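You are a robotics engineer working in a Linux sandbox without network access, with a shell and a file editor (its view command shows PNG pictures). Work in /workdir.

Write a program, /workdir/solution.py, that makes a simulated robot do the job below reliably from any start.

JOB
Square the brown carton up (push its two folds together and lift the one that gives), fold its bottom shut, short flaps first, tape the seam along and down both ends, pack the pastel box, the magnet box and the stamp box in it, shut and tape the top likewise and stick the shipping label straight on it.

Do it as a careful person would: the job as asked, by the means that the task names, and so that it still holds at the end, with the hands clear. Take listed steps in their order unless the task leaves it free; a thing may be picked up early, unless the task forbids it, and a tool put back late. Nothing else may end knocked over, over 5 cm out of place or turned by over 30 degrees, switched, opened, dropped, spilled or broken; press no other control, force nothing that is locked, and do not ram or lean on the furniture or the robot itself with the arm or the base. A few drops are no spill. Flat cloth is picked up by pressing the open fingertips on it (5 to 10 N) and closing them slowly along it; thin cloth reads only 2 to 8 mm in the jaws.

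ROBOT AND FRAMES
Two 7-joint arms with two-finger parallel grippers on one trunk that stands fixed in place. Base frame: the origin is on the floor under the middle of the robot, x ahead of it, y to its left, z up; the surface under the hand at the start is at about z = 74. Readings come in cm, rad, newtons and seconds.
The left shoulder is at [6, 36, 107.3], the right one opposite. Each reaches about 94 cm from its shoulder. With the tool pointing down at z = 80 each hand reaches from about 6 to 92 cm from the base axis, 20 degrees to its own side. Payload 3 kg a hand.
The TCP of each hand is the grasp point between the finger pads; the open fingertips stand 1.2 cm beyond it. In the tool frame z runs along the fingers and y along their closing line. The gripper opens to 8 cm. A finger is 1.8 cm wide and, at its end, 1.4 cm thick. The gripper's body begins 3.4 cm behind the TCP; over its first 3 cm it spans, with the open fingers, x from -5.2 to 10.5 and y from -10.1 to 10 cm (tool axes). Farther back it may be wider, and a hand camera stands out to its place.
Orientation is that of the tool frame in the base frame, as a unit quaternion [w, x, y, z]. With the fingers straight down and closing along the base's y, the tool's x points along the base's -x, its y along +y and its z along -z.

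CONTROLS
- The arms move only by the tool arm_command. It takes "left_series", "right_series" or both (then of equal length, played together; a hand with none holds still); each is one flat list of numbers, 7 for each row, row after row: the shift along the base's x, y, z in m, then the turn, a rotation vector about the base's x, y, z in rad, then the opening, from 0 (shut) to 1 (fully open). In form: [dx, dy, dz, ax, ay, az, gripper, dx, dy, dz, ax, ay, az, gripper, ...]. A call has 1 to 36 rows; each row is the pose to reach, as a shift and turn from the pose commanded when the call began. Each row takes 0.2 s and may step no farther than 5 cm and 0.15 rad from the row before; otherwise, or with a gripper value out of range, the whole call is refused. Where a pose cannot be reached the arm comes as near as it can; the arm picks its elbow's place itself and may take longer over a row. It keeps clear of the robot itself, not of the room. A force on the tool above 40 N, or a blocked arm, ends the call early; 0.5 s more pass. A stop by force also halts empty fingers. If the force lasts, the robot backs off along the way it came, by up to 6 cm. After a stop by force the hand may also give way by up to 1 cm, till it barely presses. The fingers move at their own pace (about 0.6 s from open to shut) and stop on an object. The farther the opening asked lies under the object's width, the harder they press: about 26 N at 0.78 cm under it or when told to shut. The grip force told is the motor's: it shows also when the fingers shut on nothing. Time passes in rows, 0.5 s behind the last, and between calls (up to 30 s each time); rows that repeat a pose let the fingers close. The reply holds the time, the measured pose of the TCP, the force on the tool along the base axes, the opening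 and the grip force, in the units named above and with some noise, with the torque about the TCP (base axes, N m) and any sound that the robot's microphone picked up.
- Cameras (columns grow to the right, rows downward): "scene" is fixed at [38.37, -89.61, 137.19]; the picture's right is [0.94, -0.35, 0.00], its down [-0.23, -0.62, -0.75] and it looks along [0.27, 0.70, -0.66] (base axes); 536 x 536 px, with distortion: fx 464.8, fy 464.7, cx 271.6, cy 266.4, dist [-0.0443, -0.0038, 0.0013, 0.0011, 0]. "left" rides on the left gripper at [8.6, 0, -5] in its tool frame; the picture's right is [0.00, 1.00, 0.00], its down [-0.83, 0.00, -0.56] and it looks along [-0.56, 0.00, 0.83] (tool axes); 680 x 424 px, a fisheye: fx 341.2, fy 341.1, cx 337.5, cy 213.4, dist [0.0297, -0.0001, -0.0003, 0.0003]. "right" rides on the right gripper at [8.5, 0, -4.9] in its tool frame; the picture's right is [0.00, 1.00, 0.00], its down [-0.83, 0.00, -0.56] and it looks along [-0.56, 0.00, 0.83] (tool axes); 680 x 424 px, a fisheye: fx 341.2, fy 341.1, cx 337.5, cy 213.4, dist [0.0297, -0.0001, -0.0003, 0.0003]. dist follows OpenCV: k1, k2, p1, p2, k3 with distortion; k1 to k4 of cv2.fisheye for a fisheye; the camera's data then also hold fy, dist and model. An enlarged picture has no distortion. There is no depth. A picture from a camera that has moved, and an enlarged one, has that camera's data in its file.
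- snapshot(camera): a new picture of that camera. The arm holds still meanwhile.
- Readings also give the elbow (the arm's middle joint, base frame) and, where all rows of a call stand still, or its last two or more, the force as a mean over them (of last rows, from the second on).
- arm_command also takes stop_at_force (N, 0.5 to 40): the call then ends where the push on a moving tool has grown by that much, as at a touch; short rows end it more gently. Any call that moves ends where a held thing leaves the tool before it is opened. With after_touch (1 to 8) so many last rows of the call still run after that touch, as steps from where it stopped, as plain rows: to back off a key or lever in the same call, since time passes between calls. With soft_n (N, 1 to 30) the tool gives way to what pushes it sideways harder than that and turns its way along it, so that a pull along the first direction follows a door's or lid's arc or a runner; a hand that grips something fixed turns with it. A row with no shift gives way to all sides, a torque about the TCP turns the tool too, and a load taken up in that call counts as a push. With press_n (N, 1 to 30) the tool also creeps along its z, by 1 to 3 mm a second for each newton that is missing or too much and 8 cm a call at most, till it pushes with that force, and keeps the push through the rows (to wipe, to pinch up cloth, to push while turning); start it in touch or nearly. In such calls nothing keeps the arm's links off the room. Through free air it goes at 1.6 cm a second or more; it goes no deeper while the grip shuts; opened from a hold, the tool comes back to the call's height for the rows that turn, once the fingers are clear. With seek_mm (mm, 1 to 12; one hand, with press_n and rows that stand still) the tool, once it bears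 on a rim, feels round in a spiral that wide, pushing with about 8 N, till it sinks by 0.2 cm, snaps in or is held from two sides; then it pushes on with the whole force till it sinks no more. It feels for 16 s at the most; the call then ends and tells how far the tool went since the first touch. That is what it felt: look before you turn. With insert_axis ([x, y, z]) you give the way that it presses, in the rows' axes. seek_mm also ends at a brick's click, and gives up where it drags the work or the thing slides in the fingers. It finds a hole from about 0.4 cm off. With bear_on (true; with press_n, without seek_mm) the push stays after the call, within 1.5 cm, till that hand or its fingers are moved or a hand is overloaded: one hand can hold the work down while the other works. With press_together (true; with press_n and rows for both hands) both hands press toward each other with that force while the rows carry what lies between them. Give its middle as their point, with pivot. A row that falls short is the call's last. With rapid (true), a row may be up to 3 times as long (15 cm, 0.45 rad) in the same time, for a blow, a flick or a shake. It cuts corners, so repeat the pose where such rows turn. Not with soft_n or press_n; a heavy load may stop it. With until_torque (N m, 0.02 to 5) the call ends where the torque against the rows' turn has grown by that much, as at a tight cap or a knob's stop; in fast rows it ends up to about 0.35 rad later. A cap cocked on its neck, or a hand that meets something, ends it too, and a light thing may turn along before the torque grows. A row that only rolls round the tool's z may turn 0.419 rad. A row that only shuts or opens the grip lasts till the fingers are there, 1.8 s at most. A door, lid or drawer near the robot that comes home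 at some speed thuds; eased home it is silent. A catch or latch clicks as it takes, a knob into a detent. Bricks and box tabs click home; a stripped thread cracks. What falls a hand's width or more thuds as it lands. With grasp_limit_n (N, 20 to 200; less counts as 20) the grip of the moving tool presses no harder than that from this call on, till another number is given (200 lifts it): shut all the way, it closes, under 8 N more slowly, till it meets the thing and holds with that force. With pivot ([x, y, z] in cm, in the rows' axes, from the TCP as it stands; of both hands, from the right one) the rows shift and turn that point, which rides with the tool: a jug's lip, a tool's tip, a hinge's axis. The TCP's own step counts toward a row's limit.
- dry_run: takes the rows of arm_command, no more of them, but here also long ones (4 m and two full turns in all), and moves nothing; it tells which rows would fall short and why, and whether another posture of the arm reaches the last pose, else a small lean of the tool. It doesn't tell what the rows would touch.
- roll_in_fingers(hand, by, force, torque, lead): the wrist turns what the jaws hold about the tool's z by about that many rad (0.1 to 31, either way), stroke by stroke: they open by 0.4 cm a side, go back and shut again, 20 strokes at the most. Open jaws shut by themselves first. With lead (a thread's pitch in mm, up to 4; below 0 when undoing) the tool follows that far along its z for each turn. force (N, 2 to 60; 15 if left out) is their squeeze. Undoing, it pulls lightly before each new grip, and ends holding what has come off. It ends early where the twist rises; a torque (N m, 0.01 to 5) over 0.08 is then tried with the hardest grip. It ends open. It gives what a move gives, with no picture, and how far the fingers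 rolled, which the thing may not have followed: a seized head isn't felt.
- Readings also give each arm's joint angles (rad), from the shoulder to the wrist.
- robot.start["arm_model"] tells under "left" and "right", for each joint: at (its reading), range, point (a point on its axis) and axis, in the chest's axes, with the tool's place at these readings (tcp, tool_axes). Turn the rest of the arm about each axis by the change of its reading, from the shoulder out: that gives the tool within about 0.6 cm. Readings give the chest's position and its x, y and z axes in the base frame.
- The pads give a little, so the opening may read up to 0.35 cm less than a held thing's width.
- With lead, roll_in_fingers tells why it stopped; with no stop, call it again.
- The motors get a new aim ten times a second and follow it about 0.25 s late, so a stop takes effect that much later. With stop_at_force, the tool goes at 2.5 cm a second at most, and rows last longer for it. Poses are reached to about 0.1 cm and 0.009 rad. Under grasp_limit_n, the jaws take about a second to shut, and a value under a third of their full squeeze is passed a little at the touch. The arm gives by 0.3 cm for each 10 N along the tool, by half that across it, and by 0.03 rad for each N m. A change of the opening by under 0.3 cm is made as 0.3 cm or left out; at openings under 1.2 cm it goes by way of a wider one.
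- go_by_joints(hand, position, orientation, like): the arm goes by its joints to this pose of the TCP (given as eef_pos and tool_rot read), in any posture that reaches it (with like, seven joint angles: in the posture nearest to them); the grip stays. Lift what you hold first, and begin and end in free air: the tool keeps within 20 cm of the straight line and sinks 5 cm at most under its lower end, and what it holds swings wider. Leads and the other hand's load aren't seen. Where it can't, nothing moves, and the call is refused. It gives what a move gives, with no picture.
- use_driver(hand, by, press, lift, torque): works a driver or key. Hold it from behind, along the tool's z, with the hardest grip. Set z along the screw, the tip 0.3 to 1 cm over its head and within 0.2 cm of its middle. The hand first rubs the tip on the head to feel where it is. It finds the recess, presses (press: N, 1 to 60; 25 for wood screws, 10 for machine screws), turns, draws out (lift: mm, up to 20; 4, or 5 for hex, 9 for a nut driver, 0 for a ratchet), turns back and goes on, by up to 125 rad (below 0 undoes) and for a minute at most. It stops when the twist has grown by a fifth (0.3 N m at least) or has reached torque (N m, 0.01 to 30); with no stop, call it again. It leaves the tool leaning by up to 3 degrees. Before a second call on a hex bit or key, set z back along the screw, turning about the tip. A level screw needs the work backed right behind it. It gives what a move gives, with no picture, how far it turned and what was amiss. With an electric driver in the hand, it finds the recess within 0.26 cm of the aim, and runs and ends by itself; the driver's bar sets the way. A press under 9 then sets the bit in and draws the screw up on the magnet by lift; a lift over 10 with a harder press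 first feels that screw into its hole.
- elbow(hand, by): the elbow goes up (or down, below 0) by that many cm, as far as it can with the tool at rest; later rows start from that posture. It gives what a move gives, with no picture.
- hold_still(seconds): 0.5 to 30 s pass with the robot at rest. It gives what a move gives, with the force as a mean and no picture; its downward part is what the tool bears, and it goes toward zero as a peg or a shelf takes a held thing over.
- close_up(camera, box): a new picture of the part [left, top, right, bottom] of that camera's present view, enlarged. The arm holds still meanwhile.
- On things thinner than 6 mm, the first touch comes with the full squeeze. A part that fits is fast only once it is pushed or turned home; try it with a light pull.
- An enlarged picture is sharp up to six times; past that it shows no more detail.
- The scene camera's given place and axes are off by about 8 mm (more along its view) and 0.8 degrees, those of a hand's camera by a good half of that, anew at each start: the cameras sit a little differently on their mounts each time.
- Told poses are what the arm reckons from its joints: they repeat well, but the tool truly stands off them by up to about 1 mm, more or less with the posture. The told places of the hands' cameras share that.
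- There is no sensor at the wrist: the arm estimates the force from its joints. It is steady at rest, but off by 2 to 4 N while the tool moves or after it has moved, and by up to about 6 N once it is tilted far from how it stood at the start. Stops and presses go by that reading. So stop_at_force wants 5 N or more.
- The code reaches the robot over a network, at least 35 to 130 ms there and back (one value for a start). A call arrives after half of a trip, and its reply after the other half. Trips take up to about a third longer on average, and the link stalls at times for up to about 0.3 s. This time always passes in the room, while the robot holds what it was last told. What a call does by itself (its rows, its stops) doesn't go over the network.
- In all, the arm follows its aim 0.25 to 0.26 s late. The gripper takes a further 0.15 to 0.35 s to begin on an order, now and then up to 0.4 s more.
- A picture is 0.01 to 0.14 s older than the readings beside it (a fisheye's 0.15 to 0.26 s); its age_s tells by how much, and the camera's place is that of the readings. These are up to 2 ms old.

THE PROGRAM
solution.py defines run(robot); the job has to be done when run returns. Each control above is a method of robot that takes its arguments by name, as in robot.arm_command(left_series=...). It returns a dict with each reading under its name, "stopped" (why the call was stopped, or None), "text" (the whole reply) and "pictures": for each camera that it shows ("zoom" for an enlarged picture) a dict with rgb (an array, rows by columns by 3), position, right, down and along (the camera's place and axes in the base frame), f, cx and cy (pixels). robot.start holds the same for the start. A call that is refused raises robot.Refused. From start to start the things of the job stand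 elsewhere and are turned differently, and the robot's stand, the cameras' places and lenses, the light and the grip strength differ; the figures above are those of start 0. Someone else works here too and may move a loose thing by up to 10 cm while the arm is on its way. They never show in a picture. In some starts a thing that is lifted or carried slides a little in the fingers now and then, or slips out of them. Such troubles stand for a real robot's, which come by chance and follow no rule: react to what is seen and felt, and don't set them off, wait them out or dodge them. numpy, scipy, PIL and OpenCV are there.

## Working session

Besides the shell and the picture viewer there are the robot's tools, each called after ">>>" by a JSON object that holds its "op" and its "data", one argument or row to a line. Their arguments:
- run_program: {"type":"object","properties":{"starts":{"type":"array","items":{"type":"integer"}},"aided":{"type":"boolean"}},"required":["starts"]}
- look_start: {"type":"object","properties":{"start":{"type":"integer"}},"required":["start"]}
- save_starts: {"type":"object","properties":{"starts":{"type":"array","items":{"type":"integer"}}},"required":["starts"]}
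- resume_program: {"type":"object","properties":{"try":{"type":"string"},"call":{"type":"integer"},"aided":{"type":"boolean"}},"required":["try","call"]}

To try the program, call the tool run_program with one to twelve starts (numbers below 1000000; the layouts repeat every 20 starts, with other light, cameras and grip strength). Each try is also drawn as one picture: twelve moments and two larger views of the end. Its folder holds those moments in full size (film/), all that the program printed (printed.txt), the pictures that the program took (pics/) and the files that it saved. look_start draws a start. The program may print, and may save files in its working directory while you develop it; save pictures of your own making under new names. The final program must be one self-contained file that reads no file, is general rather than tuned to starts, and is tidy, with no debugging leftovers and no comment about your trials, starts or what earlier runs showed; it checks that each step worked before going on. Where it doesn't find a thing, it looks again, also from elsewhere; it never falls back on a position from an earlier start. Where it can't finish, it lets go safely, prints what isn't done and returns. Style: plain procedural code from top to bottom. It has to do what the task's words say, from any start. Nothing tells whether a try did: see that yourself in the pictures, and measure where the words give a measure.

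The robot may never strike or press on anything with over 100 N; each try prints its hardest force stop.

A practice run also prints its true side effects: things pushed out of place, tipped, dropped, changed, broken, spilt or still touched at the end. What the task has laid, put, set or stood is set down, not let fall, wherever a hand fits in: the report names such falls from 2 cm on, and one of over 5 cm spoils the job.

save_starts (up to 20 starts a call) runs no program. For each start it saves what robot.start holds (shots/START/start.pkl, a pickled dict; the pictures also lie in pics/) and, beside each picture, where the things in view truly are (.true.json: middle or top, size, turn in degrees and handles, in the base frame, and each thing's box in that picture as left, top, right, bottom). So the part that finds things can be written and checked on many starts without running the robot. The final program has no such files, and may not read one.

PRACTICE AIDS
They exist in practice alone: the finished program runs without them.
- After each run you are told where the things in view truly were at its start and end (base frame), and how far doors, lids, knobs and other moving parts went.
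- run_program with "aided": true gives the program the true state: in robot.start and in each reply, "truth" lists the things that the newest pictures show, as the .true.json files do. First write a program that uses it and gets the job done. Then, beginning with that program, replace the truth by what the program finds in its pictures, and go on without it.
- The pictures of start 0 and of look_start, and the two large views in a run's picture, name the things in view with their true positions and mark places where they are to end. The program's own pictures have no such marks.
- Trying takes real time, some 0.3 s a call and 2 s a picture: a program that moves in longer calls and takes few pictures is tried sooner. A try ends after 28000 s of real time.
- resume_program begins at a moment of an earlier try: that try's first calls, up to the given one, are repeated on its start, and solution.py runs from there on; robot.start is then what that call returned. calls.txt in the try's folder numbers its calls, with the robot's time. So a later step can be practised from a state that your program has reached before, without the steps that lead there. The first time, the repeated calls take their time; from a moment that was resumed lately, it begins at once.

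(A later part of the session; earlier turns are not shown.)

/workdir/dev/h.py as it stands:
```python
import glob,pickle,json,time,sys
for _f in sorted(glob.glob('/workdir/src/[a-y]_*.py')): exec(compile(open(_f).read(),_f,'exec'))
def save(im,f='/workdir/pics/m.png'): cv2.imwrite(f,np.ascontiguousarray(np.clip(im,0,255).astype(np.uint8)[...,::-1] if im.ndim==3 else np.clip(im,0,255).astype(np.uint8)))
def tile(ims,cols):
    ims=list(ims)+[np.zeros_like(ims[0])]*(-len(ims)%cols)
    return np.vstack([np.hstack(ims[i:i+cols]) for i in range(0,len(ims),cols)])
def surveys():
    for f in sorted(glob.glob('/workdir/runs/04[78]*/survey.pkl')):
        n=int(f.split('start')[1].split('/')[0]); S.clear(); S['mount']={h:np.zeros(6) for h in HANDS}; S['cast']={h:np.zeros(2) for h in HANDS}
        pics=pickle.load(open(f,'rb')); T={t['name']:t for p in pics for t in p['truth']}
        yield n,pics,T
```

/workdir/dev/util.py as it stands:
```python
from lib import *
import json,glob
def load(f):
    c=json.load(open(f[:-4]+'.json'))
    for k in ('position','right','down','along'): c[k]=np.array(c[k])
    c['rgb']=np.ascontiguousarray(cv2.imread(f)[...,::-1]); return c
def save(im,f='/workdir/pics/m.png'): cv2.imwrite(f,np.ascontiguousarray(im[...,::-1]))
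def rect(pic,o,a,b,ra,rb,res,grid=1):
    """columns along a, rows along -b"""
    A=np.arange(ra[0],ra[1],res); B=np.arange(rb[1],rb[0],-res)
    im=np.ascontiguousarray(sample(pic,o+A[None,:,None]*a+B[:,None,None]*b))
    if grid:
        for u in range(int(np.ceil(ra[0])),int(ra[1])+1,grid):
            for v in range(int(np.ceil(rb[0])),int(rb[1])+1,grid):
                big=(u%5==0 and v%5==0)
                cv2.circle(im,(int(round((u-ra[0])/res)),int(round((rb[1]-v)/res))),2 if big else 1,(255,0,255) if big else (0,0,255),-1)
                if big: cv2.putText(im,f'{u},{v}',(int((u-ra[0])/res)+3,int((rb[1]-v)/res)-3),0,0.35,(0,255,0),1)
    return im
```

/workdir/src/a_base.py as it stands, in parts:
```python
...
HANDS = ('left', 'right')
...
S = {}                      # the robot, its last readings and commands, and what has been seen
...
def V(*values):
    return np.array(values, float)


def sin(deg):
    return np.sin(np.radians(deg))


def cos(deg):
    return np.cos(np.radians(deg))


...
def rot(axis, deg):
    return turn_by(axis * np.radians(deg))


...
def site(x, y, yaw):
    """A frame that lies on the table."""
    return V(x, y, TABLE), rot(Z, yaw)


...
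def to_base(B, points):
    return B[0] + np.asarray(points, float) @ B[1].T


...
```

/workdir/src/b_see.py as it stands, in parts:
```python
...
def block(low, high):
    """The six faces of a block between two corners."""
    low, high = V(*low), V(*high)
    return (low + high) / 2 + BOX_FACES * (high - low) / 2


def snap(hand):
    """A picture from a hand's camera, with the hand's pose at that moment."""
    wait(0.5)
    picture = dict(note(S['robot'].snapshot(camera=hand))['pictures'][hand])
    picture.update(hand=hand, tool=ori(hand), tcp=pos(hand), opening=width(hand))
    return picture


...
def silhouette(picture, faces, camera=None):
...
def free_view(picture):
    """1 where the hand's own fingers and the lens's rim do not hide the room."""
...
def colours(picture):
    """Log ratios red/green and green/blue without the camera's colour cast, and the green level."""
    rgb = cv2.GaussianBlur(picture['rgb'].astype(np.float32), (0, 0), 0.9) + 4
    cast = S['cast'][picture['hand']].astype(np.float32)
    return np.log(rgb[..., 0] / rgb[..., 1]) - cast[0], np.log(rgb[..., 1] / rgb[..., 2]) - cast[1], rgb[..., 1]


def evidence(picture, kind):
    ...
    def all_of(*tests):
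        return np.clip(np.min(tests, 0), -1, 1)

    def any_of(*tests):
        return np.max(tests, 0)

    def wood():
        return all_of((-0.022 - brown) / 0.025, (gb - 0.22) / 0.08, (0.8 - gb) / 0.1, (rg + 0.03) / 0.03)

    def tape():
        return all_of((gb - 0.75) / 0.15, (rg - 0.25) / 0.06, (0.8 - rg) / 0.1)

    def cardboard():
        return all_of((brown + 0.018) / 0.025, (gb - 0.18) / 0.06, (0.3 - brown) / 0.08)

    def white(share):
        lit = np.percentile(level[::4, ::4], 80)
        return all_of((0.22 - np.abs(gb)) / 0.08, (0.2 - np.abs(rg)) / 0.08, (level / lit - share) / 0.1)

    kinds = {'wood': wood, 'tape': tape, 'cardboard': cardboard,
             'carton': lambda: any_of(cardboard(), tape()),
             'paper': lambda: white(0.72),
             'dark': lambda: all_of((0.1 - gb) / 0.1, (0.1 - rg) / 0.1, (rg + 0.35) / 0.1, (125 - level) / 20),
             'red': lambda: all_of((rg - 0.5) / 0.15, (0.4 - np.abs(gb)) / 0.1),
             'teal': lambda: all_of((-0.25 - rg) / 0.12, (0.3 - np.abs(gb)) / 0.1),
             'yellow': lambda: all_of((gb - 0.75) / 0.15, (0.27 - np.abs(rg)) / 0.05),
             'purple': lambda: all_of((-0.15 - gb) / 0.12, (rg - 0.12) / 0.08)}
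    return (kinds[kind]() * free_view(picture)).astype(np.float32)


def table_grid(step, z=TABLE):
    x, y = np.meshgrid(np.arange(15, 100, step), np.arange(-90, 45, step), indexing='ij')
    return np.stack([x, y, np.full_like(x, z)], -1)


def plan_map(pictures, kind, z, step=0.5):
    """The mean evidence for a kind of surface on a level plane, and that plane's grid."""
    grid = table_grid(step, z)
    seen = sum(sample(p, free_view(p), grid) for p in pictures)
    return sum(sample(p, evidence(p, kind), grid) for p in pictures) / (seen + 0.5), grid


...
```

```bash
cd /workdir/dev; for f in e2 e6 e7 e11 e23 e27 e29 e33 e34 e35; do echo "#### $f"; cat $f.py; done; cat mk.sh
```

```text
#### e2
TABLE=74.0
def fold_poses(xc,sB,zB,af,ar,tl,trr,sq):
    A=V(xc,sB+22*np.cos(rad(af)),zB+22*np.sin(rad(af))); C=V(xc,sB-15*np.cos(rad(ar)),zB+15*np.sin(rad(ar)))
    th=af+ar; u=unit(A-C)
    bis=V(0,np.cos(rad((af-ar)/2)),np.sin(rad((af-ar)/2)))
    out=0.35*np.sin(rad(th/2))
    RL=rot(X,-tl)@down(-90); RR=rot(X,trr)@down(90)
    pl=A+bis*out-u*sq-RL@V(-0.92,0,0.9); pr=C-bis*out+u*sq-RR@V(-0.92,0,0.55)
    return (pl,RL),(pr,RR)
def run(robot):
    init(robot)
    sB=(P('left')[1]+P('right')[1])/2-3.5; xc=45
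    steps=[(3,0,0,0,0.6,0.1),(6,0,0,0,0.6,0.15),(13,0,0,0,0.6,0.15),(18,6,0,0,0.3,0.1),(24,16,0,0,0.2,0.2),(32,28,0,5,0.2,0.2),(45,45,5,12,0.15,0.2),(54,54,9,16,0.15,0.2),(62.5,62.5,14,20,0.15,0.2),(50,58,11,16,0.15,0.0),(36,54,11,12,0.15,0.0),(22,54,13,10,0.15,0.0),(10,56,15,8,0.15,0.0),(2,58,15,8,0.15,0.1)]
    L,Rr=zip(*[fold_poses(xc,sB,TABLE+0.35+up,af,ar,tl,trr,sq) for af,ar,tl,trr,sq,up in steps])
    move(left=L[:9],right=Rr[:9],step=1.0); tr(st('left')+st('right'))
    for l,r in zip(L[9:],Rr[9:]):
        move(left=[l],right=[r],step=1.0); tr(st('left')+st('right'))
    move(left=[(P('left')+V(0,1.5,0.5),),(P('left')+V(0,6,20),)],right=[(P('right')+V(0,-5,-2),),(P('right')+V(0,-12,12),)],step=2); snap('scene'); tr(); trf('back','front')
#### e6
TABLE=74.0
def run(robot):
    init(robot)
    a=30; z=V(np.cos(rad(a)),-np.sin(rad(a)),0); R=frame(z,Y)
    g=V(32.65+1.2,-20.0,87.9)
    move(left=[(V(32,-12,100),down(-60),3),(g-6*z,R,3),(g,R,3)],right=[(V(40,-50,110),down(90),3),(None,),(None,)]); print(st('left'),jt('left'),msg())
    grip('left',0); tr(st('left')+str(width('left')))
    xc,yc=50,-24
    th=62.5
    def gl(th): return V(xc+(15*np.sin(rad(th))+0.35)/2,yc+8-7.5*np.cos(rad(th)),TABLE+24.1)
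    def gr(th): return V(xc-(15*np.sin(rad(th))+0.35)/2,yc-8+7.5*np.cos(rad(th)),TABLE+24.1)
    W=[]
    for f in range(15,91,15):
        p=g+(gl(th)-g)*f/90; p[2]=TABLE+24.1*np.sin(rad(f))+13.9*np.cos(rad(f))+2
        W.append((p,rot(Y,f)@R))
    go('left',*W,step=3); tr(st('left')); trf('wall')
    go('left',(gl(th)+Z*0.1,),step=1); snap('scene'); tr(st('left')); trf('wall','front bottom')
    RR=rot(X,25)@down(90)
    go('right',(gr(th)-RR[:,2]*6,RR,4),(gr(th),RR,4)); print(st('right'),jt('right'),msg())
    grip('right',0); tr(st('right')+str(width('right')))
    for t in [90,120,140,160]:
        ts=np.linspace(th,t,5)[1:]; th=t
        move(left=[(gl(k)+Z*.4,) for k in ts],right=[(gr(k)+Z*.4,) for k in ts],step=2); tr(f"{t} "+st('left')+st('right'))
    snap('scene')
    ts=np.linspace(160,88,9)[1:]
    move(left=[(gl(k)+Z*.2,) for k in ts],right=[(gr(k)+Z*.2,) for k in ts],step=2); tr(f"{t} "+st('left')+st('right'))
    move(left=[(None,None,3)],right=[(None,None,3)])
    move(left=[(P('left')-O('left')[:,2]*8,)],right=[(P('right')-O('right')[:,2]*8,)]); snap('scene'); tr(); trf('wall')
#### e7
TABLE=74.0
def run(robot):
    init(robot)
    a=30; z=V(np.cos(rad(a)),-np.sin(rad(a)),0); R=frame(z,Y)
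    g=V(32.65+1.2,-20.0,87.9)
    xc,yc=50,-24
    th=65
    def gl(th): return V(xc+(15*np.sin(rad(th))+0.35)/2,yc+8-7.5*np.cos(rad(th)),TABLE+24.1)
    def gr(th): return V(xc-(15*np.sin(rad(th))+0.35)/2,yc-8+7.5*np.cos(rad(th)),TABLE+24.1)
    RR=rot(X,25)@down(90)
    go('right',(gr(67.7)-RR[:,2]*6,RR,4),(gr(67.7),RR,4)); print(st('right'),jt('right'),msg())
    grip('right',0); tr(st('right')+str(width('right')))
    for t in [90,120,140,160]:
        ts=np.linspace(th,t,5)[1:]; th=t
        move(left=[(gl(k)+Z*.4,) for k in ts],right=[(gr(k)+Z*.4,) for k in ts],step=2); tr(f"{t} "+st('left')+st('right'))
    snap('scene')
    ts=np.linspace(160,88,9)[1:]
    move(left=[(gl(k)+Z*.2,) for k in ts],right=[(gr(k)+Z*.2,) for k in ts],step=2); tr(f"{t} "+st('left')+st('right'))
    move(left=[(None,None,3)],right=[(None,None,3)])
    move(left=[(P('left')-O('left')[:,2]*8,)],right=[(P('right')-O('right')[:,2]*8,)]); snap('scene'); tr(); trf('wall')
#### e11
def run(robot):
    init(robot,{'left':0,'right':0})
    c0=V(50,-24.2,0); c1=V(45,-23,0)
    W={h:[(P(h)+Z*1,)]+[(c0+(c1-c0)*f/60+rot(Z,-f)@(P(h)-c0)+Z*1,rot(Z,-f)@O(h)) for f in range(10,61,10)] for h in HANDS}
    for h in HANDS: W[h].append((W[h][-1][0]-Z*1.1,))
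    move(**W,step=2); print(st('left'),st('right'),msg())
    move(left=[(None,None,3)],right=[(None,None,3)])
    move(**{h:[(P(h)-O(h)[:,2]*8,)] for h in HANDS})
    B=box_frame(); fl('yawed')
    short_flaps(B,17.7)
    B=box_frame(); fl('short')
    long_flaps(B,17.7)
    c=V(47.9,-60.6,76.9); G=rot(Z,10)
    g=c+G@GRIP_AT
    go('right',(g+Z*15,down(10),6),(g,)); grip('right',0); snap('right'); tp()
    go('right',(g+Z*28,))
    B=box_frame(); fl('long')
    RH=rot(Z,45)@rot(X,-30)@down(-90)
    def hold(z): return put(B,V(-5,0,z+0.46)-RH[:,2]*1.2,RH,8)
    go('left',hold(26),hold(18.6),step=2); fl(st('left')+msg())
    go('left',hold(17.0),step=0.5,stop_at_force=12); fl(st('left')+msg())
    go('right',gun_pose(B,16,24,-5),gun_pose(B,14.5,13,-5)); fl(st('right')+tq('right')+msg()); snap('scene'); snap('right'); tp()
#### e23
def run(robot):
    init(robot,{'left':8,'right':8})
    B=inside_frame(20); print(B)
    B=slide(B,V(52,-23,74),-10,15,30); print(inside_frame(-10))
    turn_over(B)
    B=inside_frame(-10); print(B); fl()
    B=slide(B,V(52,-23,74),60,13,45); B=inside_frame(60); print(B)
    splay(B,10.4,90); snap('scene'); fl(); print(inside_frame(60))
    print(robot.dry_run(left_series=[0.1,0,0,0,0,0,1, 0.6,0,0,0,0,0,1, 0,0,0,0,0,3,1]))
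#### e27
def run(robot):
    init(robot,{'left':8,'right':8})
    B=(V(52.2,-22.6,74),rot(Z,60.5)); S['uref']=B[1][:,0]; snap('scene')
    splay2(B,7.67,10.4,128,25,2)
    B2=(B[0],rot(Z,-90)@B[1])
    splay2(B2,11.17,9.9,38,8)
    go('right',(V(45,-55,108),down(30)))
    B=inside_frame(60); print(B[0])
    R=down(13); g=V(35.9,8.7,77.8)
    fly('left',g+Z*20,R); go('left',(g+Z*1.5,R,2.5)); go('left',(g-Z*0.15,),step=0.5); print(st('left'))
    go('left',(g+V(-3,-1,-0.15),),step=1); snap('left'); print(st('left')); go('left',(P('left')+Z*15,)); snap('left'); print(truth().get('pastel box'))
    ITEMS['pastel box'].update(truth()['pastel box'])
    B=pack2(B,'pastel box',0.35,15,0.3,0.5)
    B=pack2(B,'magnet box',2.95,15,0.3,0)
    B=pack2(B,'stamp box',6.15,15,0,0)
#### e29
def run(robot):
    init(robot,{'left':5.8,'right':0})
    B=(V(50.9,-22.3,74),rot(Z,56.5)); S['uref']=B[1][:,0]; snap('scene')
    short2(B,10.3,-15,5)
    B=inside_frame(60); print(B[0])
    long2(B,10.3,-72,3)
    B=inside_frame(60); print(B[0]); fl()
    B=slide(B,V(52,-24,74),18,8.5,28); B=inside_frame(18); print(B[0]); fl(); trf('box')
#### e33
def run(robot):
    init(robot,{'left':8,'right':8})
    B=(V(52.2,-24.0,74),rot(Z,18)); S['uref']=B[1][:,0]; snap('scene'); fl()
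    c=V(48.1,-60.5,76.9); g=c+rot(Z,11)@GRIP_AT
    handover(B,10.5,30)
    fly('right',g+Z*22,down(11)); go('right',(g,None,6)); grip('right',0)
    go('right',(g+Z*3,),step=0.7); go('right',(g+Z*28,),step=2)
    tape(B,10.5)
    go('right',(g+Z*24,down(11)),(g+Z*2,),step=3,turn=0.1)
    go('right',(g-Z*0.5,),step=0.5,stop_at_force=6); grip('right',5); go('right',(g+Z*20,))
    go('left',(V(45,15,112),down(0)))
    c=B[0]+Z*9
    p,R=look_pose(c+V(-22,-6,20),c,-X); fly('right',p,R); snap('right')
    fly('right',V(45,-55,110),down(0)); snap('scene'); fl()
#### e34
def lab():
    t=truth().get('shipping label'); print('  lab',t and {k:v for k,v in t.items() if k not in('name','box','size')})
def pinch_R(az,dip,side):
    z=rot(Z,az)@V(np.cos(rad(dip)),0,-np.sin(rad(dip))); return frame(z,side*rot(Z,az)@Y)
def see(p,n=45):
    u,v=project(S['scene'],p); zoom('scene',[u-n,v-n,u+n,v+n]); lab()
def run(robot):
    init(robot,{'left':8,'right':5})
    R=pinch_R(0,37,1); tip=V(45.5+1.6,12.8,81.5); g=tip-R[:,2]*1.2
    fly('right',V(25,-62,100),down(0)); S['scene']=snap('scene')
    fly('left',g+V(-8,0,12),R); print(jt('left'))
    go('left',(g+V(-6,0,-0.5),R,4),(g-Z*0.5,),step=1.5); print(st('left'),msg()); see(tip)
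    go('left',(g,None,0),step=0.3); grip('left',0); print(st('left'),width('left'),msg()); snap('left'); see(tip)
    go('left',(g+V(-3,0,1),),step=0.7); print(st('left'),width('left'),msg()); see(tip)
    go('left',(g+V(-10,0,4),),step=0.7); print(st('left'),width('left'),msg()); see(P('left'))
    go('left',(g+V(-10,0,14),),step=1.5); print(st('left'),width('left'),msg()); snap('left'); see(P('left'))
#### e35
def lab(tag=''):
    snap('right'); t=truth().get('shipping label'); B=S['B']
    print(tag,st('left'),width('left'),msg()[:50],t and (np.round(B[1].T@(V(*t['centre'])-B[0]),1).tolist(),t['yaw'],t['tilt'],t['foot_top_z']))
def pinch_R(az,dip,side):
    z=rot(Z,az)@V(np.cos(rad(dip)),0,-np.sin(rad(dip))); return frame(z,side*rot(Z,az)@Y)
def run(robot):
    init(robot,{'left':0,'right':5})
    B=S['B']=(V(52.2,-24.0,74),rot(Z,18)); top=10.5
    def at(u,h,dip,g=0):
        R=pinch_R(0,dip,1); return put(B,V(u,3.3,top+h)-R[:,2]*1.2,R,g)
    def arc(a,dip,L=10.2): return at(5.7-L*np.cos(rad(a)),L*np.sin(rad(a)),dip)
    fly('right',*put(B,V(1,-17,20),rot(X,22)@down(90))[:2]); grip('right',8)
    w=at(-1,16,37); go('left',(P('left')+Z*6,),w,step=3,turn=0.1); print(jt('left')); lab()
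    go('left',at(-0.9,9,37),step=1.5); lab()
    go('left',arc(48,37),step=0.5); lab()
    go('left',arc(40,37),arc(30,37,10),step=0.5); lab()
    go('left',arc(20,40,9.9),step=0.5); lab()
    go('left',arc(8,47,9.8),step=0.5); lab()
    go('left',at(-3.8,1.8,47,1.2),step=0.3); lab()
    go('left',at(-7,2.0,47,1.2),step=0.5); lab()
    go('left',at(-12,6,47,1.2),step=1); lab()
#!/bin/bash
cd /workdir/dev; cat lib.py "$@" > ../solution.py; python3 -m py_compile ../solution.py
```

View /workdir/start0/pics/000_scene.png

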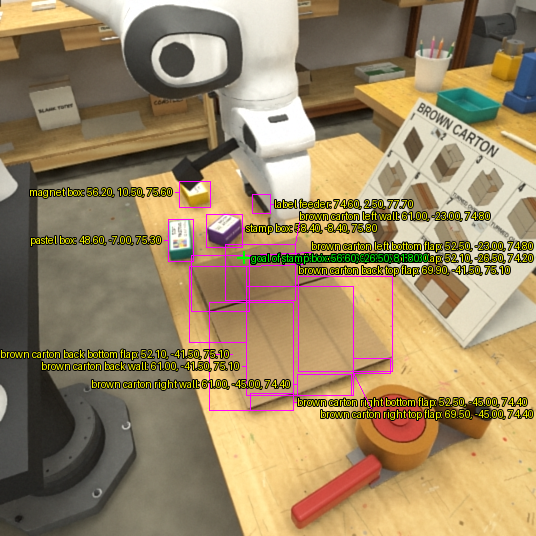

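```bash
cd /workdir/dev; cat e1.py; echo; cat e3.py e4.py e5.py | head -60; cat > /tmp/t.py <<'E'
exec(open('/workdir/dev/h.py').read())
for n,pics,T in surveys():
    if n==22:
        for k,t in T.items(): print({a:b for a,b in t.items() if a!='box'})
E
python3 /tmp/t.py; ls ../runs/048_start22 ../runs/048_start22/pics
```

```text
def run(robot):
    init(robot); S['verbose']=True
    r=go('right',look_pose((62,-38,106),(88,-38,86),-X*0+(-Z)*0+V(-1,0,-0.2)))
    print(r['text']); print(list(r.keys()), list(r['pictures'].keys()))
    zoom('right',[150,30,530,330])
    go('right',(V(56,-41,103),DOWN))
    go('right',look_pose((61,-62,102),(61,-62,76),-X))
    zoom('right',[137,13,537,413])
    go('right',look_pose((72,-60,93),(72,-60,76),-X))
    zoom('right',[237,113,437,313])
    go('right',look_pose((68,-45,90),(72,-60,77),-X))
    zoom('right',[237,113,437,313])
    print(truth().get('red tape gun'))
    go('right',(V(56,-41,103),DOWN))
    go('right',look_pose((32,-34,86),(52,-34,75),-Z))
    zoom('right',[137,13,537,413])
    zoom('scene',[170,130,330,290])

def run(robot):
    init(robot)
    go('right',(V(50,-22,105),DOWN))
    R=frame(V(0.3,-1,-0.3),Z)
    p,R=look_pose((50,18,112),(50,-22,112),-Z)
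    r=note(robot.go_by_joints(hand='left',position=list(p),orientation=R_quat(R))); S['cmd']['left']=(p,R)
    print(brief())
    zoom('left',[187,63,487,363])
    go('right',(V(50,-22,105),down(90),0))
    zoom('left',[187,63,487,363])
    go('right',(V(50,-22,105),down(0),0))
    go('right',(V(50,-14,112),frame(Y,Z),4))
    print(brief())
    zoom('left',[187,63,487,363])
import pickle
def run(robot):
    init(robot)
    R=rot(Y,17)@DOWN
    move(left=[(V(45,12,118),R)], right=[(V(45,-42,118),R)],step=4.9)
    out={'left':snap('left')}; out['tl']=truth()
    out['right']=snap('right'); out['tr']=truth()
    pickle.dump(out,open('survey.pkl','wb'))
def run(robot):
    init(robot)
    c=V(47.9,-60.6,76.9); G=rot(Z,10)
    g=lambda *a: c+G@V(*a)
    go('right',look_pose(g(13,-3,20),g(13,-3,0),-G[:,0]))
    zoom('right',[237,113,437,313])
    go('right',look_pose(g(-3,-2,30),g(-3,-2,0),-G[:,0]))
    zoom('right',[137,13,537,413])
    R=down(10)
    go('right',(g(-6,-1.7,8),R),(g(-6,-1.7,0.0),R))
    print(st('right'))
    grip('right',0); print(brief(), S['r']['right_grasp_force'])
    snap('right'); print(truth().get('red tape gun'))
    go('right',(g(-6,-1.7,10),R),step=1.5)
    r=note(robot.hold_still(seconds=1)); print(st('right'), r['right_wrist_torque'], width('right')); print(truth().get('red tape gun'))
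    snap('scene'); print(truth().get('red tape gun'))
{'name': 'pastel box', 'centre': [56.4, 0.9, 75.3], 'size': [11.0, 4.8, 2.6], 'yaw': -178.0, 'tilt': 0, 'foot_top_z': [74.0, 76.6]}
{'name': 'brown carton inside', 'top': [62.1, -19.2, 81.8], 'size': [20.8, 13.8], 'yaw': -98.0}
{'name': 'magnet box', 'centre': [54.5, 11.5, 75.6], 'size': [8.2, 5.0, 3.2], 'yaw': 116.0, 'tilt': 0, 'foot_top_z': [74.0, 77.2]}
{'name': 'stamp box', 'centre': [80.7, -0.2, 75.8], 'size': [6.6, 4.6, 3.6], 'yaw': 51.0, 'tilt': 0, 'foot_top_z': [74.0, 77.6]}
{'name': 'shipping label', 'centre': [78.7, 15.3, 81.5], 'size': [7.6, 11.4, 0.0], 'yaw': -106.0, 'tilt': 0, 'foot_top_z': [81.4, 81.6]}
{'name': 'brown carton back bottom flap', 'centre': [55.5, -33.4, 75.1], 'handles': [[52.1, -36.5, 75.1]], 'moves': 'turns', 'axis': [-0.15, -0.99, 0.0], 'pivot': [59.3, -34.0, 75.1], 'now': 0.0, 'shut_open': [90.0, 0.0]}
{'name': 'brown carton right bottom flap', 'centre': [55.4, -36.9, 74.4], 'handles': [[52.8, -34.1, 74.4]], 'moves': 'turns', 'axis': [0.15, 0.99, -0.03], 'pivot': [59.2, -37.5, 74.4], 'now': -0.0, 'shut_open': [90.0, 0.0]}
{'name': 'brown carton', 'centre': [66.5, -19.9, 74.2], 'size': [22.0, 10.1, 0.4], 'yaw': -98.0, 'tilt': 0, 'foot_top_z': [74.0, 74.3]}
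{'name': 'brown carton right wall', 'centre': [63.8, -38.2, 74.4], 'moves': 'turns', 'axis': [-0.99, 0.15, 0.0], 'pivot': [64.9, -30.8, 74.3], 'now': 2.0, 'shut_open': [90.0, 0.0]}
{'name': 'brown carton back wall', 'centre': [64.3, -34.7, 75.1], 'moves': 'turns', 'axis': [-0.99, 0.15, 0.0], 'pivot': [62.7, -45.6, 74.9], 'now': 178.0, 'shut_open': [90.0, 0.0]}
{'name': 'red tape gun', 'centre': [67.9, -55.6, 76.9], 'size': [30.7, 12.5, 5.8], 'yaw': 10.0, 'tilt': 0, 'foot_top_z': [74.0, 79.8], 'handles': [[59.0, -58.9, 76.9]]}
{'name': 'brown carton left bottom flap', 'centre': [58.6, -15.2, 74.8], 'handles': [[55.3, -17.1, 74.9]], 'moves': 'turns', 'axis': [-0.15, -0.99, 0.03], 'pivot': [62.4, -15.7, 74.8], 'now': 0.0, 'shut_open': [90.0, 0.0]}
{'name': 'brown carton right top flap', 'centre': [72.2, -39.4, 74.4], 'handles': [[75.1, -39.9, 74.4]], 'moves': 'turns', 'axis': [-0.15, -0.99, 0.03], 'pivot': [68.4, -38.9, 74.4], 'now': -0.0, 'shut_open': [90.0, 0.0]}
{'name': 'brown carton back top flap', 'centre': [73.1, -36.0, 75.1], 'handles': [[76.1, -36.5, 75.1]], 'moves': 'turns', 'axis': [0.15, 0.99, 0.0], 'pivot': [69.3, -35.5, 75.1], 'now': 0.0, 'shut_open': [90.0, 0.0]}
{'name': 'brown carton front bottom flap', 'centre': [57.7, -18.6, 74.2], 'handles': [[55.3, -14.6, 74.2]], 'moves': 'turns', 'axis': [0.15, 0.99, 0.0], 'pivot': [61.5, -19.1, 74.2], 'now': 0.0, 'shut_open': [90.0, 0.0]}
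{'name': 'brown carton left wall', 'centre': [67.0, -16.4, 74.8], 'moves': 'turns', 'axis': [-0.99, 0.15, 0.0], 'pivot': [65.9, -23.8, 74.9], 'now': 2.0, 'shut_open': [90.0, 0.0]}
../runs/048_start22:
calls.txt
film
film.png
pics
printed.txt
solution.py
survey.pkl

../runs/048_start22/pics:
000_left.json
000_left.png
000_right.json
000_right.png
000_scene.json
000_scene.png
004_left.json
004_left.png
006_right.json
006_right.png
010_left.json
010_left.png
012_right.json
012_right.png
016_left.json
016_left.png
018_right.json
018_right.png
```

```bash
cd /workdir/dev; cat > /tmp/t.py <<'E'
exec(open('/workdir/dev/h.py').read())
for n,pics,T in surveys():
    if n==22: save(tile([p['rgb'] for p in pics],2))
E
python3 /tmp/t.py
```

```text
(no output)
```

View /workdir/pics/m.png

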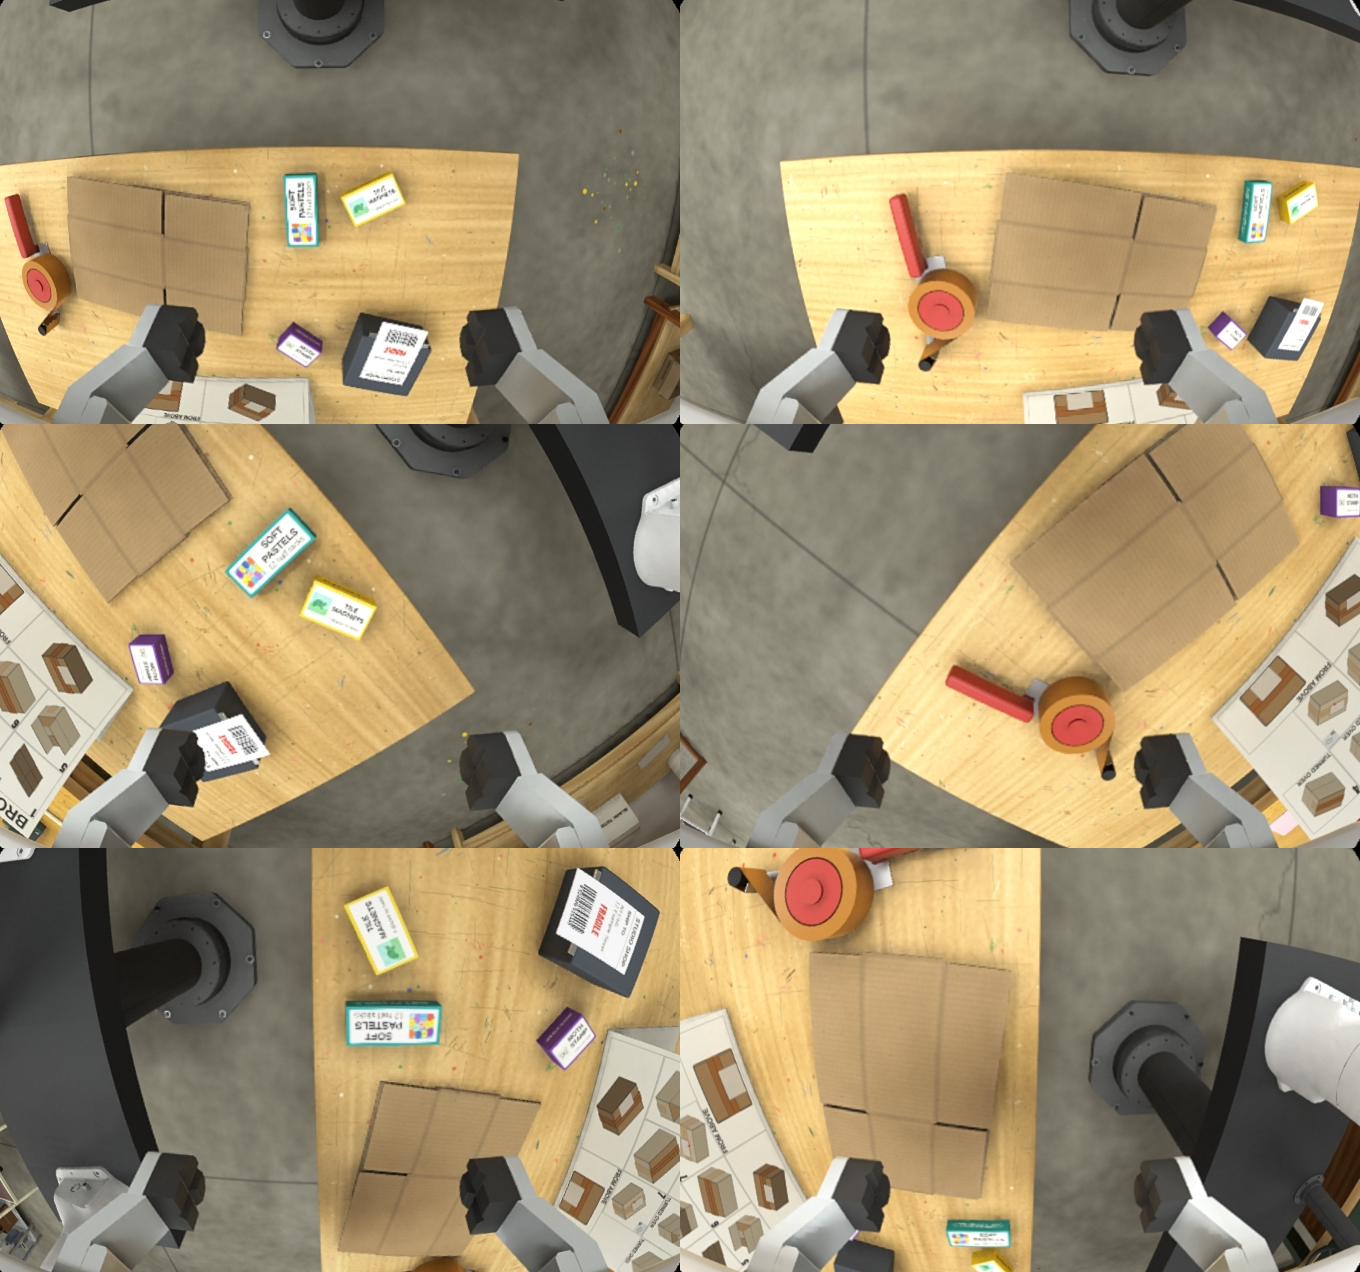

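```bash
cd /workdir/dev; cat > v4.py <<'E'
exec(open('/workdir/dev/h.py').read())
CAL=pickle.load(open('cal.pkl','rb'))
def true_flat(T):
    t=T['brown carton']; yaw=t['yaw']+90; c=V(*t['centre'][:2],0)-rot(Z,yaw)@Y*7.5
    return V(c[0],c[1],yaw)
for n,pics,T in surveys():
    S['mount'],S['cast']=CAL[n]
    B=site(*true_flat(T)); s=f'{n} '
    for h in HANDS:
        A=[];W=[]
        for p in pics:
            if p['hand']!=h: continue
            m=silhouette(p,to_base(B,block((-11,-17,0),(11,17,1))))*free_view(p)>0
            ring=(silhouette(p,to_base(B,block((-16,-22,0),(16,22,1))))>0)&(silhouette(p,to_base(B,block((-13.5,-19.5,0),(13.5,19.5,1.2))))==0)&(free_view(p)>0)
            rg,gb,l=colours(p); br=rg-0.55*gb
            A.append(np.c_[rg[m],gb[m],br[m],l[m]]); ring&=(gb>0.25)&(gb<0.75); W.append(np.c_[rg[ring],gb[ring],br[ring],l[ring]])
        A=np.vstack(A);W=np.vstack(W)
        f=lambda a:'/'.join(f'{v:.3f}' for v in np.percentile(a,[10,50,90]))
        s+=f"\n  {h[0]} C br {f(A[:,2])} rg {np.median(A[:,0]):.2f} gb {np.median(A[:,1]):.2f} l {np.median(A[:,3]):.0f} | W br {f(W[:,2])} rg {np.median(W[:,0]):.2f} gb {np.median(W[:,1]):.2f} l {np.median(W[:,3]):.0f}"
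    print(s)
E
python3 v4.py; cat lay2.py; ls ../shots/0 ../shots/0/pics
```

```text
0 
  l C br -0.023/-0.014/0.001 rg 0.18 gb 0.36 l 141 | W br -0.084/-0.070/-0.056 rg 0.18 gb 0.45 l 180
  r C br -0.026/-0.017/-0.002 rg 0.18 gb 0.36 l 157 | W br -0.099/-0.076/-0.062 rg 0.17 gb 0.44 l 202
22 
  l C br -0.022/-0.018/-0.011 rg 0.18 gb 0.37 l 146 | W br -0.079/-0.070/-0.058 rg 0.18 gb 0.45 l 187
  r C br -0.016/-0.011/-0.004 rg 0.18 gb 0.35 l 154 | W br -0.085/-0.070/-0.053 rg 0.18 gb 0.45 l 197
28 
  l C br -0.030/-0.022/-0.010 rg 0.18 gb 0.37 l 160 | W br -0.079/-0.068/-0.057 rg 0.18 gb 0.45 l 199
  r C br -0.031/-0.021/-0.009 rg 0.18 gb 0.37 l 141 | W br -0.083/-0.070/-0.057 rg 0.18 gb 0.46 l 174
31 
  l C br -0.024/-0.015/-0.003 rg 0.19 gb 0.38 l 136 | W br -0.080/-0.068/-0.056 rg 0.19 gb 0.46 l 178
  r C br -0.023/-0.012/0.002 rg 0.19 gb 0.38 l 145 | W br -0.084/-0.070/-0.055 rg 0.18 gb 0.46 l 193
33 
  l C br -0.030/-0.024/-0.019 rg 0.19 gb 0.38 l 171 | W br -0.131/-0.079/-0.062 rg 0.18 gb 0.46 l 203
  r C br -0.021/-0.016/-0.011 rg 0.18 gb 0.36 l 168 | W br -0.112/-0.073/-0.061 rg 0.17 gb 0.45 l 202
34 
  l C br -0.024/-0.016/-0.007 rg 0.18 gb 0.36 l 140 | W br -0.085/-0.068/-0.055 rg 0.18 gb 0.45 l 175
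  r C br -0.016/-0.007/0.011 rg 0.18 gb 0.34 l 145 | W br -0.086/-0.069/-0.054 rg 0.17 gb 0.44 l 177
36 
  l C br -0.024/-0.013/0.002 rg 0.20 gb 0.38 l 117 | W br -0.080/-0.070/-0.057 rg 0.19 gb 0.47 l 151
  r C br -0.017/-0.006/0.006 rg 0.20 gb 0.37 l 129 | W br -0.081/-0.072/-0.061 rg 0.19 gb 0.47 l 175
39 
  l C br -0.019/-0.014/-0.007 rg 0.19 gb 0.36 l 158 | W br -0.117/-0.072/-0.057 rg 0.17 gb 0.45 l 207
  r C br -0.017/-0.006/0.009 rg 0.19 gb 0.36 l 149 | W br -0.089/-0.072/-0.056 rg 0.18 gb 0.46 l 187
from util import *
import pickle
ims=[]
for s in range(20):
    st_=pickle.load(open(f'/workdir/shots/{s}/start.pkl','rb'))
    acc=np.zeros((250,300,3)); 
    for cam in ('scene','left','right'):
        p=st_['pictures'][cam]
        im=plan_view(p,74,10,110,-80,40,0.4).astype(float)
        ok=(im.sum(2)>0)
        wood=(im[...,0]>im[...,2]*1.25)&(im[...,0]>80)
        cur=(acc[...,0]>acc[...,2]*1.25)&(acc[...,0]>80)
        m=ok&((acc.sum(2)==0)|(wood&~cur)|(wood&(cam!='scene')))
        acc[m]=im[m]
    im=np.ascontiguousarray(acc.astype(np.uint8))
    for x in range(20,110,10): cv2.line(im,(0,int((110-x)/0.4)),(8,int((110-x)/0.4)),(0,0,255),1); cv2.putText(im,str(x),(10,int((110-x)/0.4)+3),0,0.3,(0,0,255),1)
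    for y in range(-60,40,20): cv2.putText(im,str(y),(int((40-y)/0.4)-6,245),0,0.3,(0,255,255),1)
    cv2.putText(im,str(s),(270,15),0,0.5,(0,255,0),2)
    ims.append(im)
save(np.vstack([np.hstack(ims[i:i+5]) for i in range(0,20,5)]))
../shots/0:
pics
start.pkl

../shots/0/pics:
000_left.json
000_left.png
000_left.true.json
000_right.json
000_right.png
000_right.true.json
000_scene.json
000_scene.png
000_scene.true.json
```

```bash
cd /workdir; python3 - <<'E'
s=open('src/b_see.py').read()
a=s.index("    def wood():"); b=s.index("def table_grid")
s=s[:a]+'''    def wood():
        return all_of((-0.042 - brown) / 0.02, (gb - 0.25) / 0.08, (0.75 - gb) / 0.1, (rg + 0.05) / 0.04)

    def cardboard():
        return all_of((brown + 0.042) / 0.02, (gb - 0.2) / 0.08, (0.25 - brown) / 0.08)

    def tape():
        return all_of((gb - 0.65) / 0.15, (rg - 0.3) / 0.08, (0.8 - rg) / 0.1)

    def red():
        return all_of((rg - 0.55) / 0.15, (0.45 - np.abs(gb)) / 0.1)

    def white(share):
        lit = np.percentile(level[::4, ::4], 80)
        return all_of((0.22 - np.abs(gb)) / 0.08, (0.2 - np.abs(rg)) / 0.08, (level / lit - share) / 0.1)

    kinds = {'wood': wood, 'tape': tape, 'cardboard': cardboard, 'red': red,
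             'carton': lambda: any_of(cardboard(), tape()),
             'gun': lambda: any_of(red(), tape()),
             'thing': lambda: -any_of(all_of((gb - 0.22) / 0.1, (0.8 - gb) / 0.12, (rg + 0.03) / 0.08), cardboard()),
             'card': lambda: white(0.62),
             'label': lambda: white(0.72),
             'dark': lambda: all_of((0.1 - gb) / 0.1, (0.1 - rg) / 0.1, (rg + 0.35) / 0.1, (125 - level) / 20),
             'teal': lambda: all_of((-0.25 - rg) / 0.12, (0.3 - np.abs(gb)) / 0.1),
             'yellow': lambda: all_of((gb - 0.75) / 0.15, (0.27 - np.abs(rg)) / 0.05),
             'purple': lambda: all_of((-0.15 - gb) / 0.12, (rg - 0.08) / 0.08)}
    return (kinds[kind]() * free_view(picture)).astype(np.float32)


'''+s[b:]
s=s.replace('''def snap(hand):''','''def drum(x, y, radius, low, high):
    """The side and top faces of an upright cylinder."""
    a = np.arange(17) * 22.5
    rim = [np.column_stack([x + radius * cos(a), y + radius * sin(a), np.full(17, z)]) for z in (low, high)]
    i = np.arange(16)
    return np.vstack([np.stack([rim[0][i], rim[0][i + 1], rim[1][i + 1], rim[1][i]], 1),
                      rim[1][np.column_stack([i, i + 1, 14 - i, 15 - i])[:7]]])


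def snap(hand):''')
open('src/b_see.py','w').write(s)
E
cd dev; cat > v5.py <<'E'
exec(open('/workdir/dev/h.py').read())
CAL=pickle.load(open('cal.pkl','rb')); ims=[]
for n,pics,T in surveys():
    S['mount'],S['cast']=CAL[n]
    if n in (34,28,33,39):
        f=lambda k,z=74:plan_map(pics,k,z,0.4)[0][::-1,::-1]*127+128
        ims+=[np.stack([f('cardboard'),f('wood'),f('card')],-1),np.stack([np.maximum(f('gun',78),f('yellow',77)),np.maximum(f('teal',76),f('yellow',77)),f('purple',77)],-1),np.stack([f('dark',80),f('thing',77),f('label',81.5)],-1)]
save(tile(ims,3))
E
python3 v5.py
```

```text
(no output)
```

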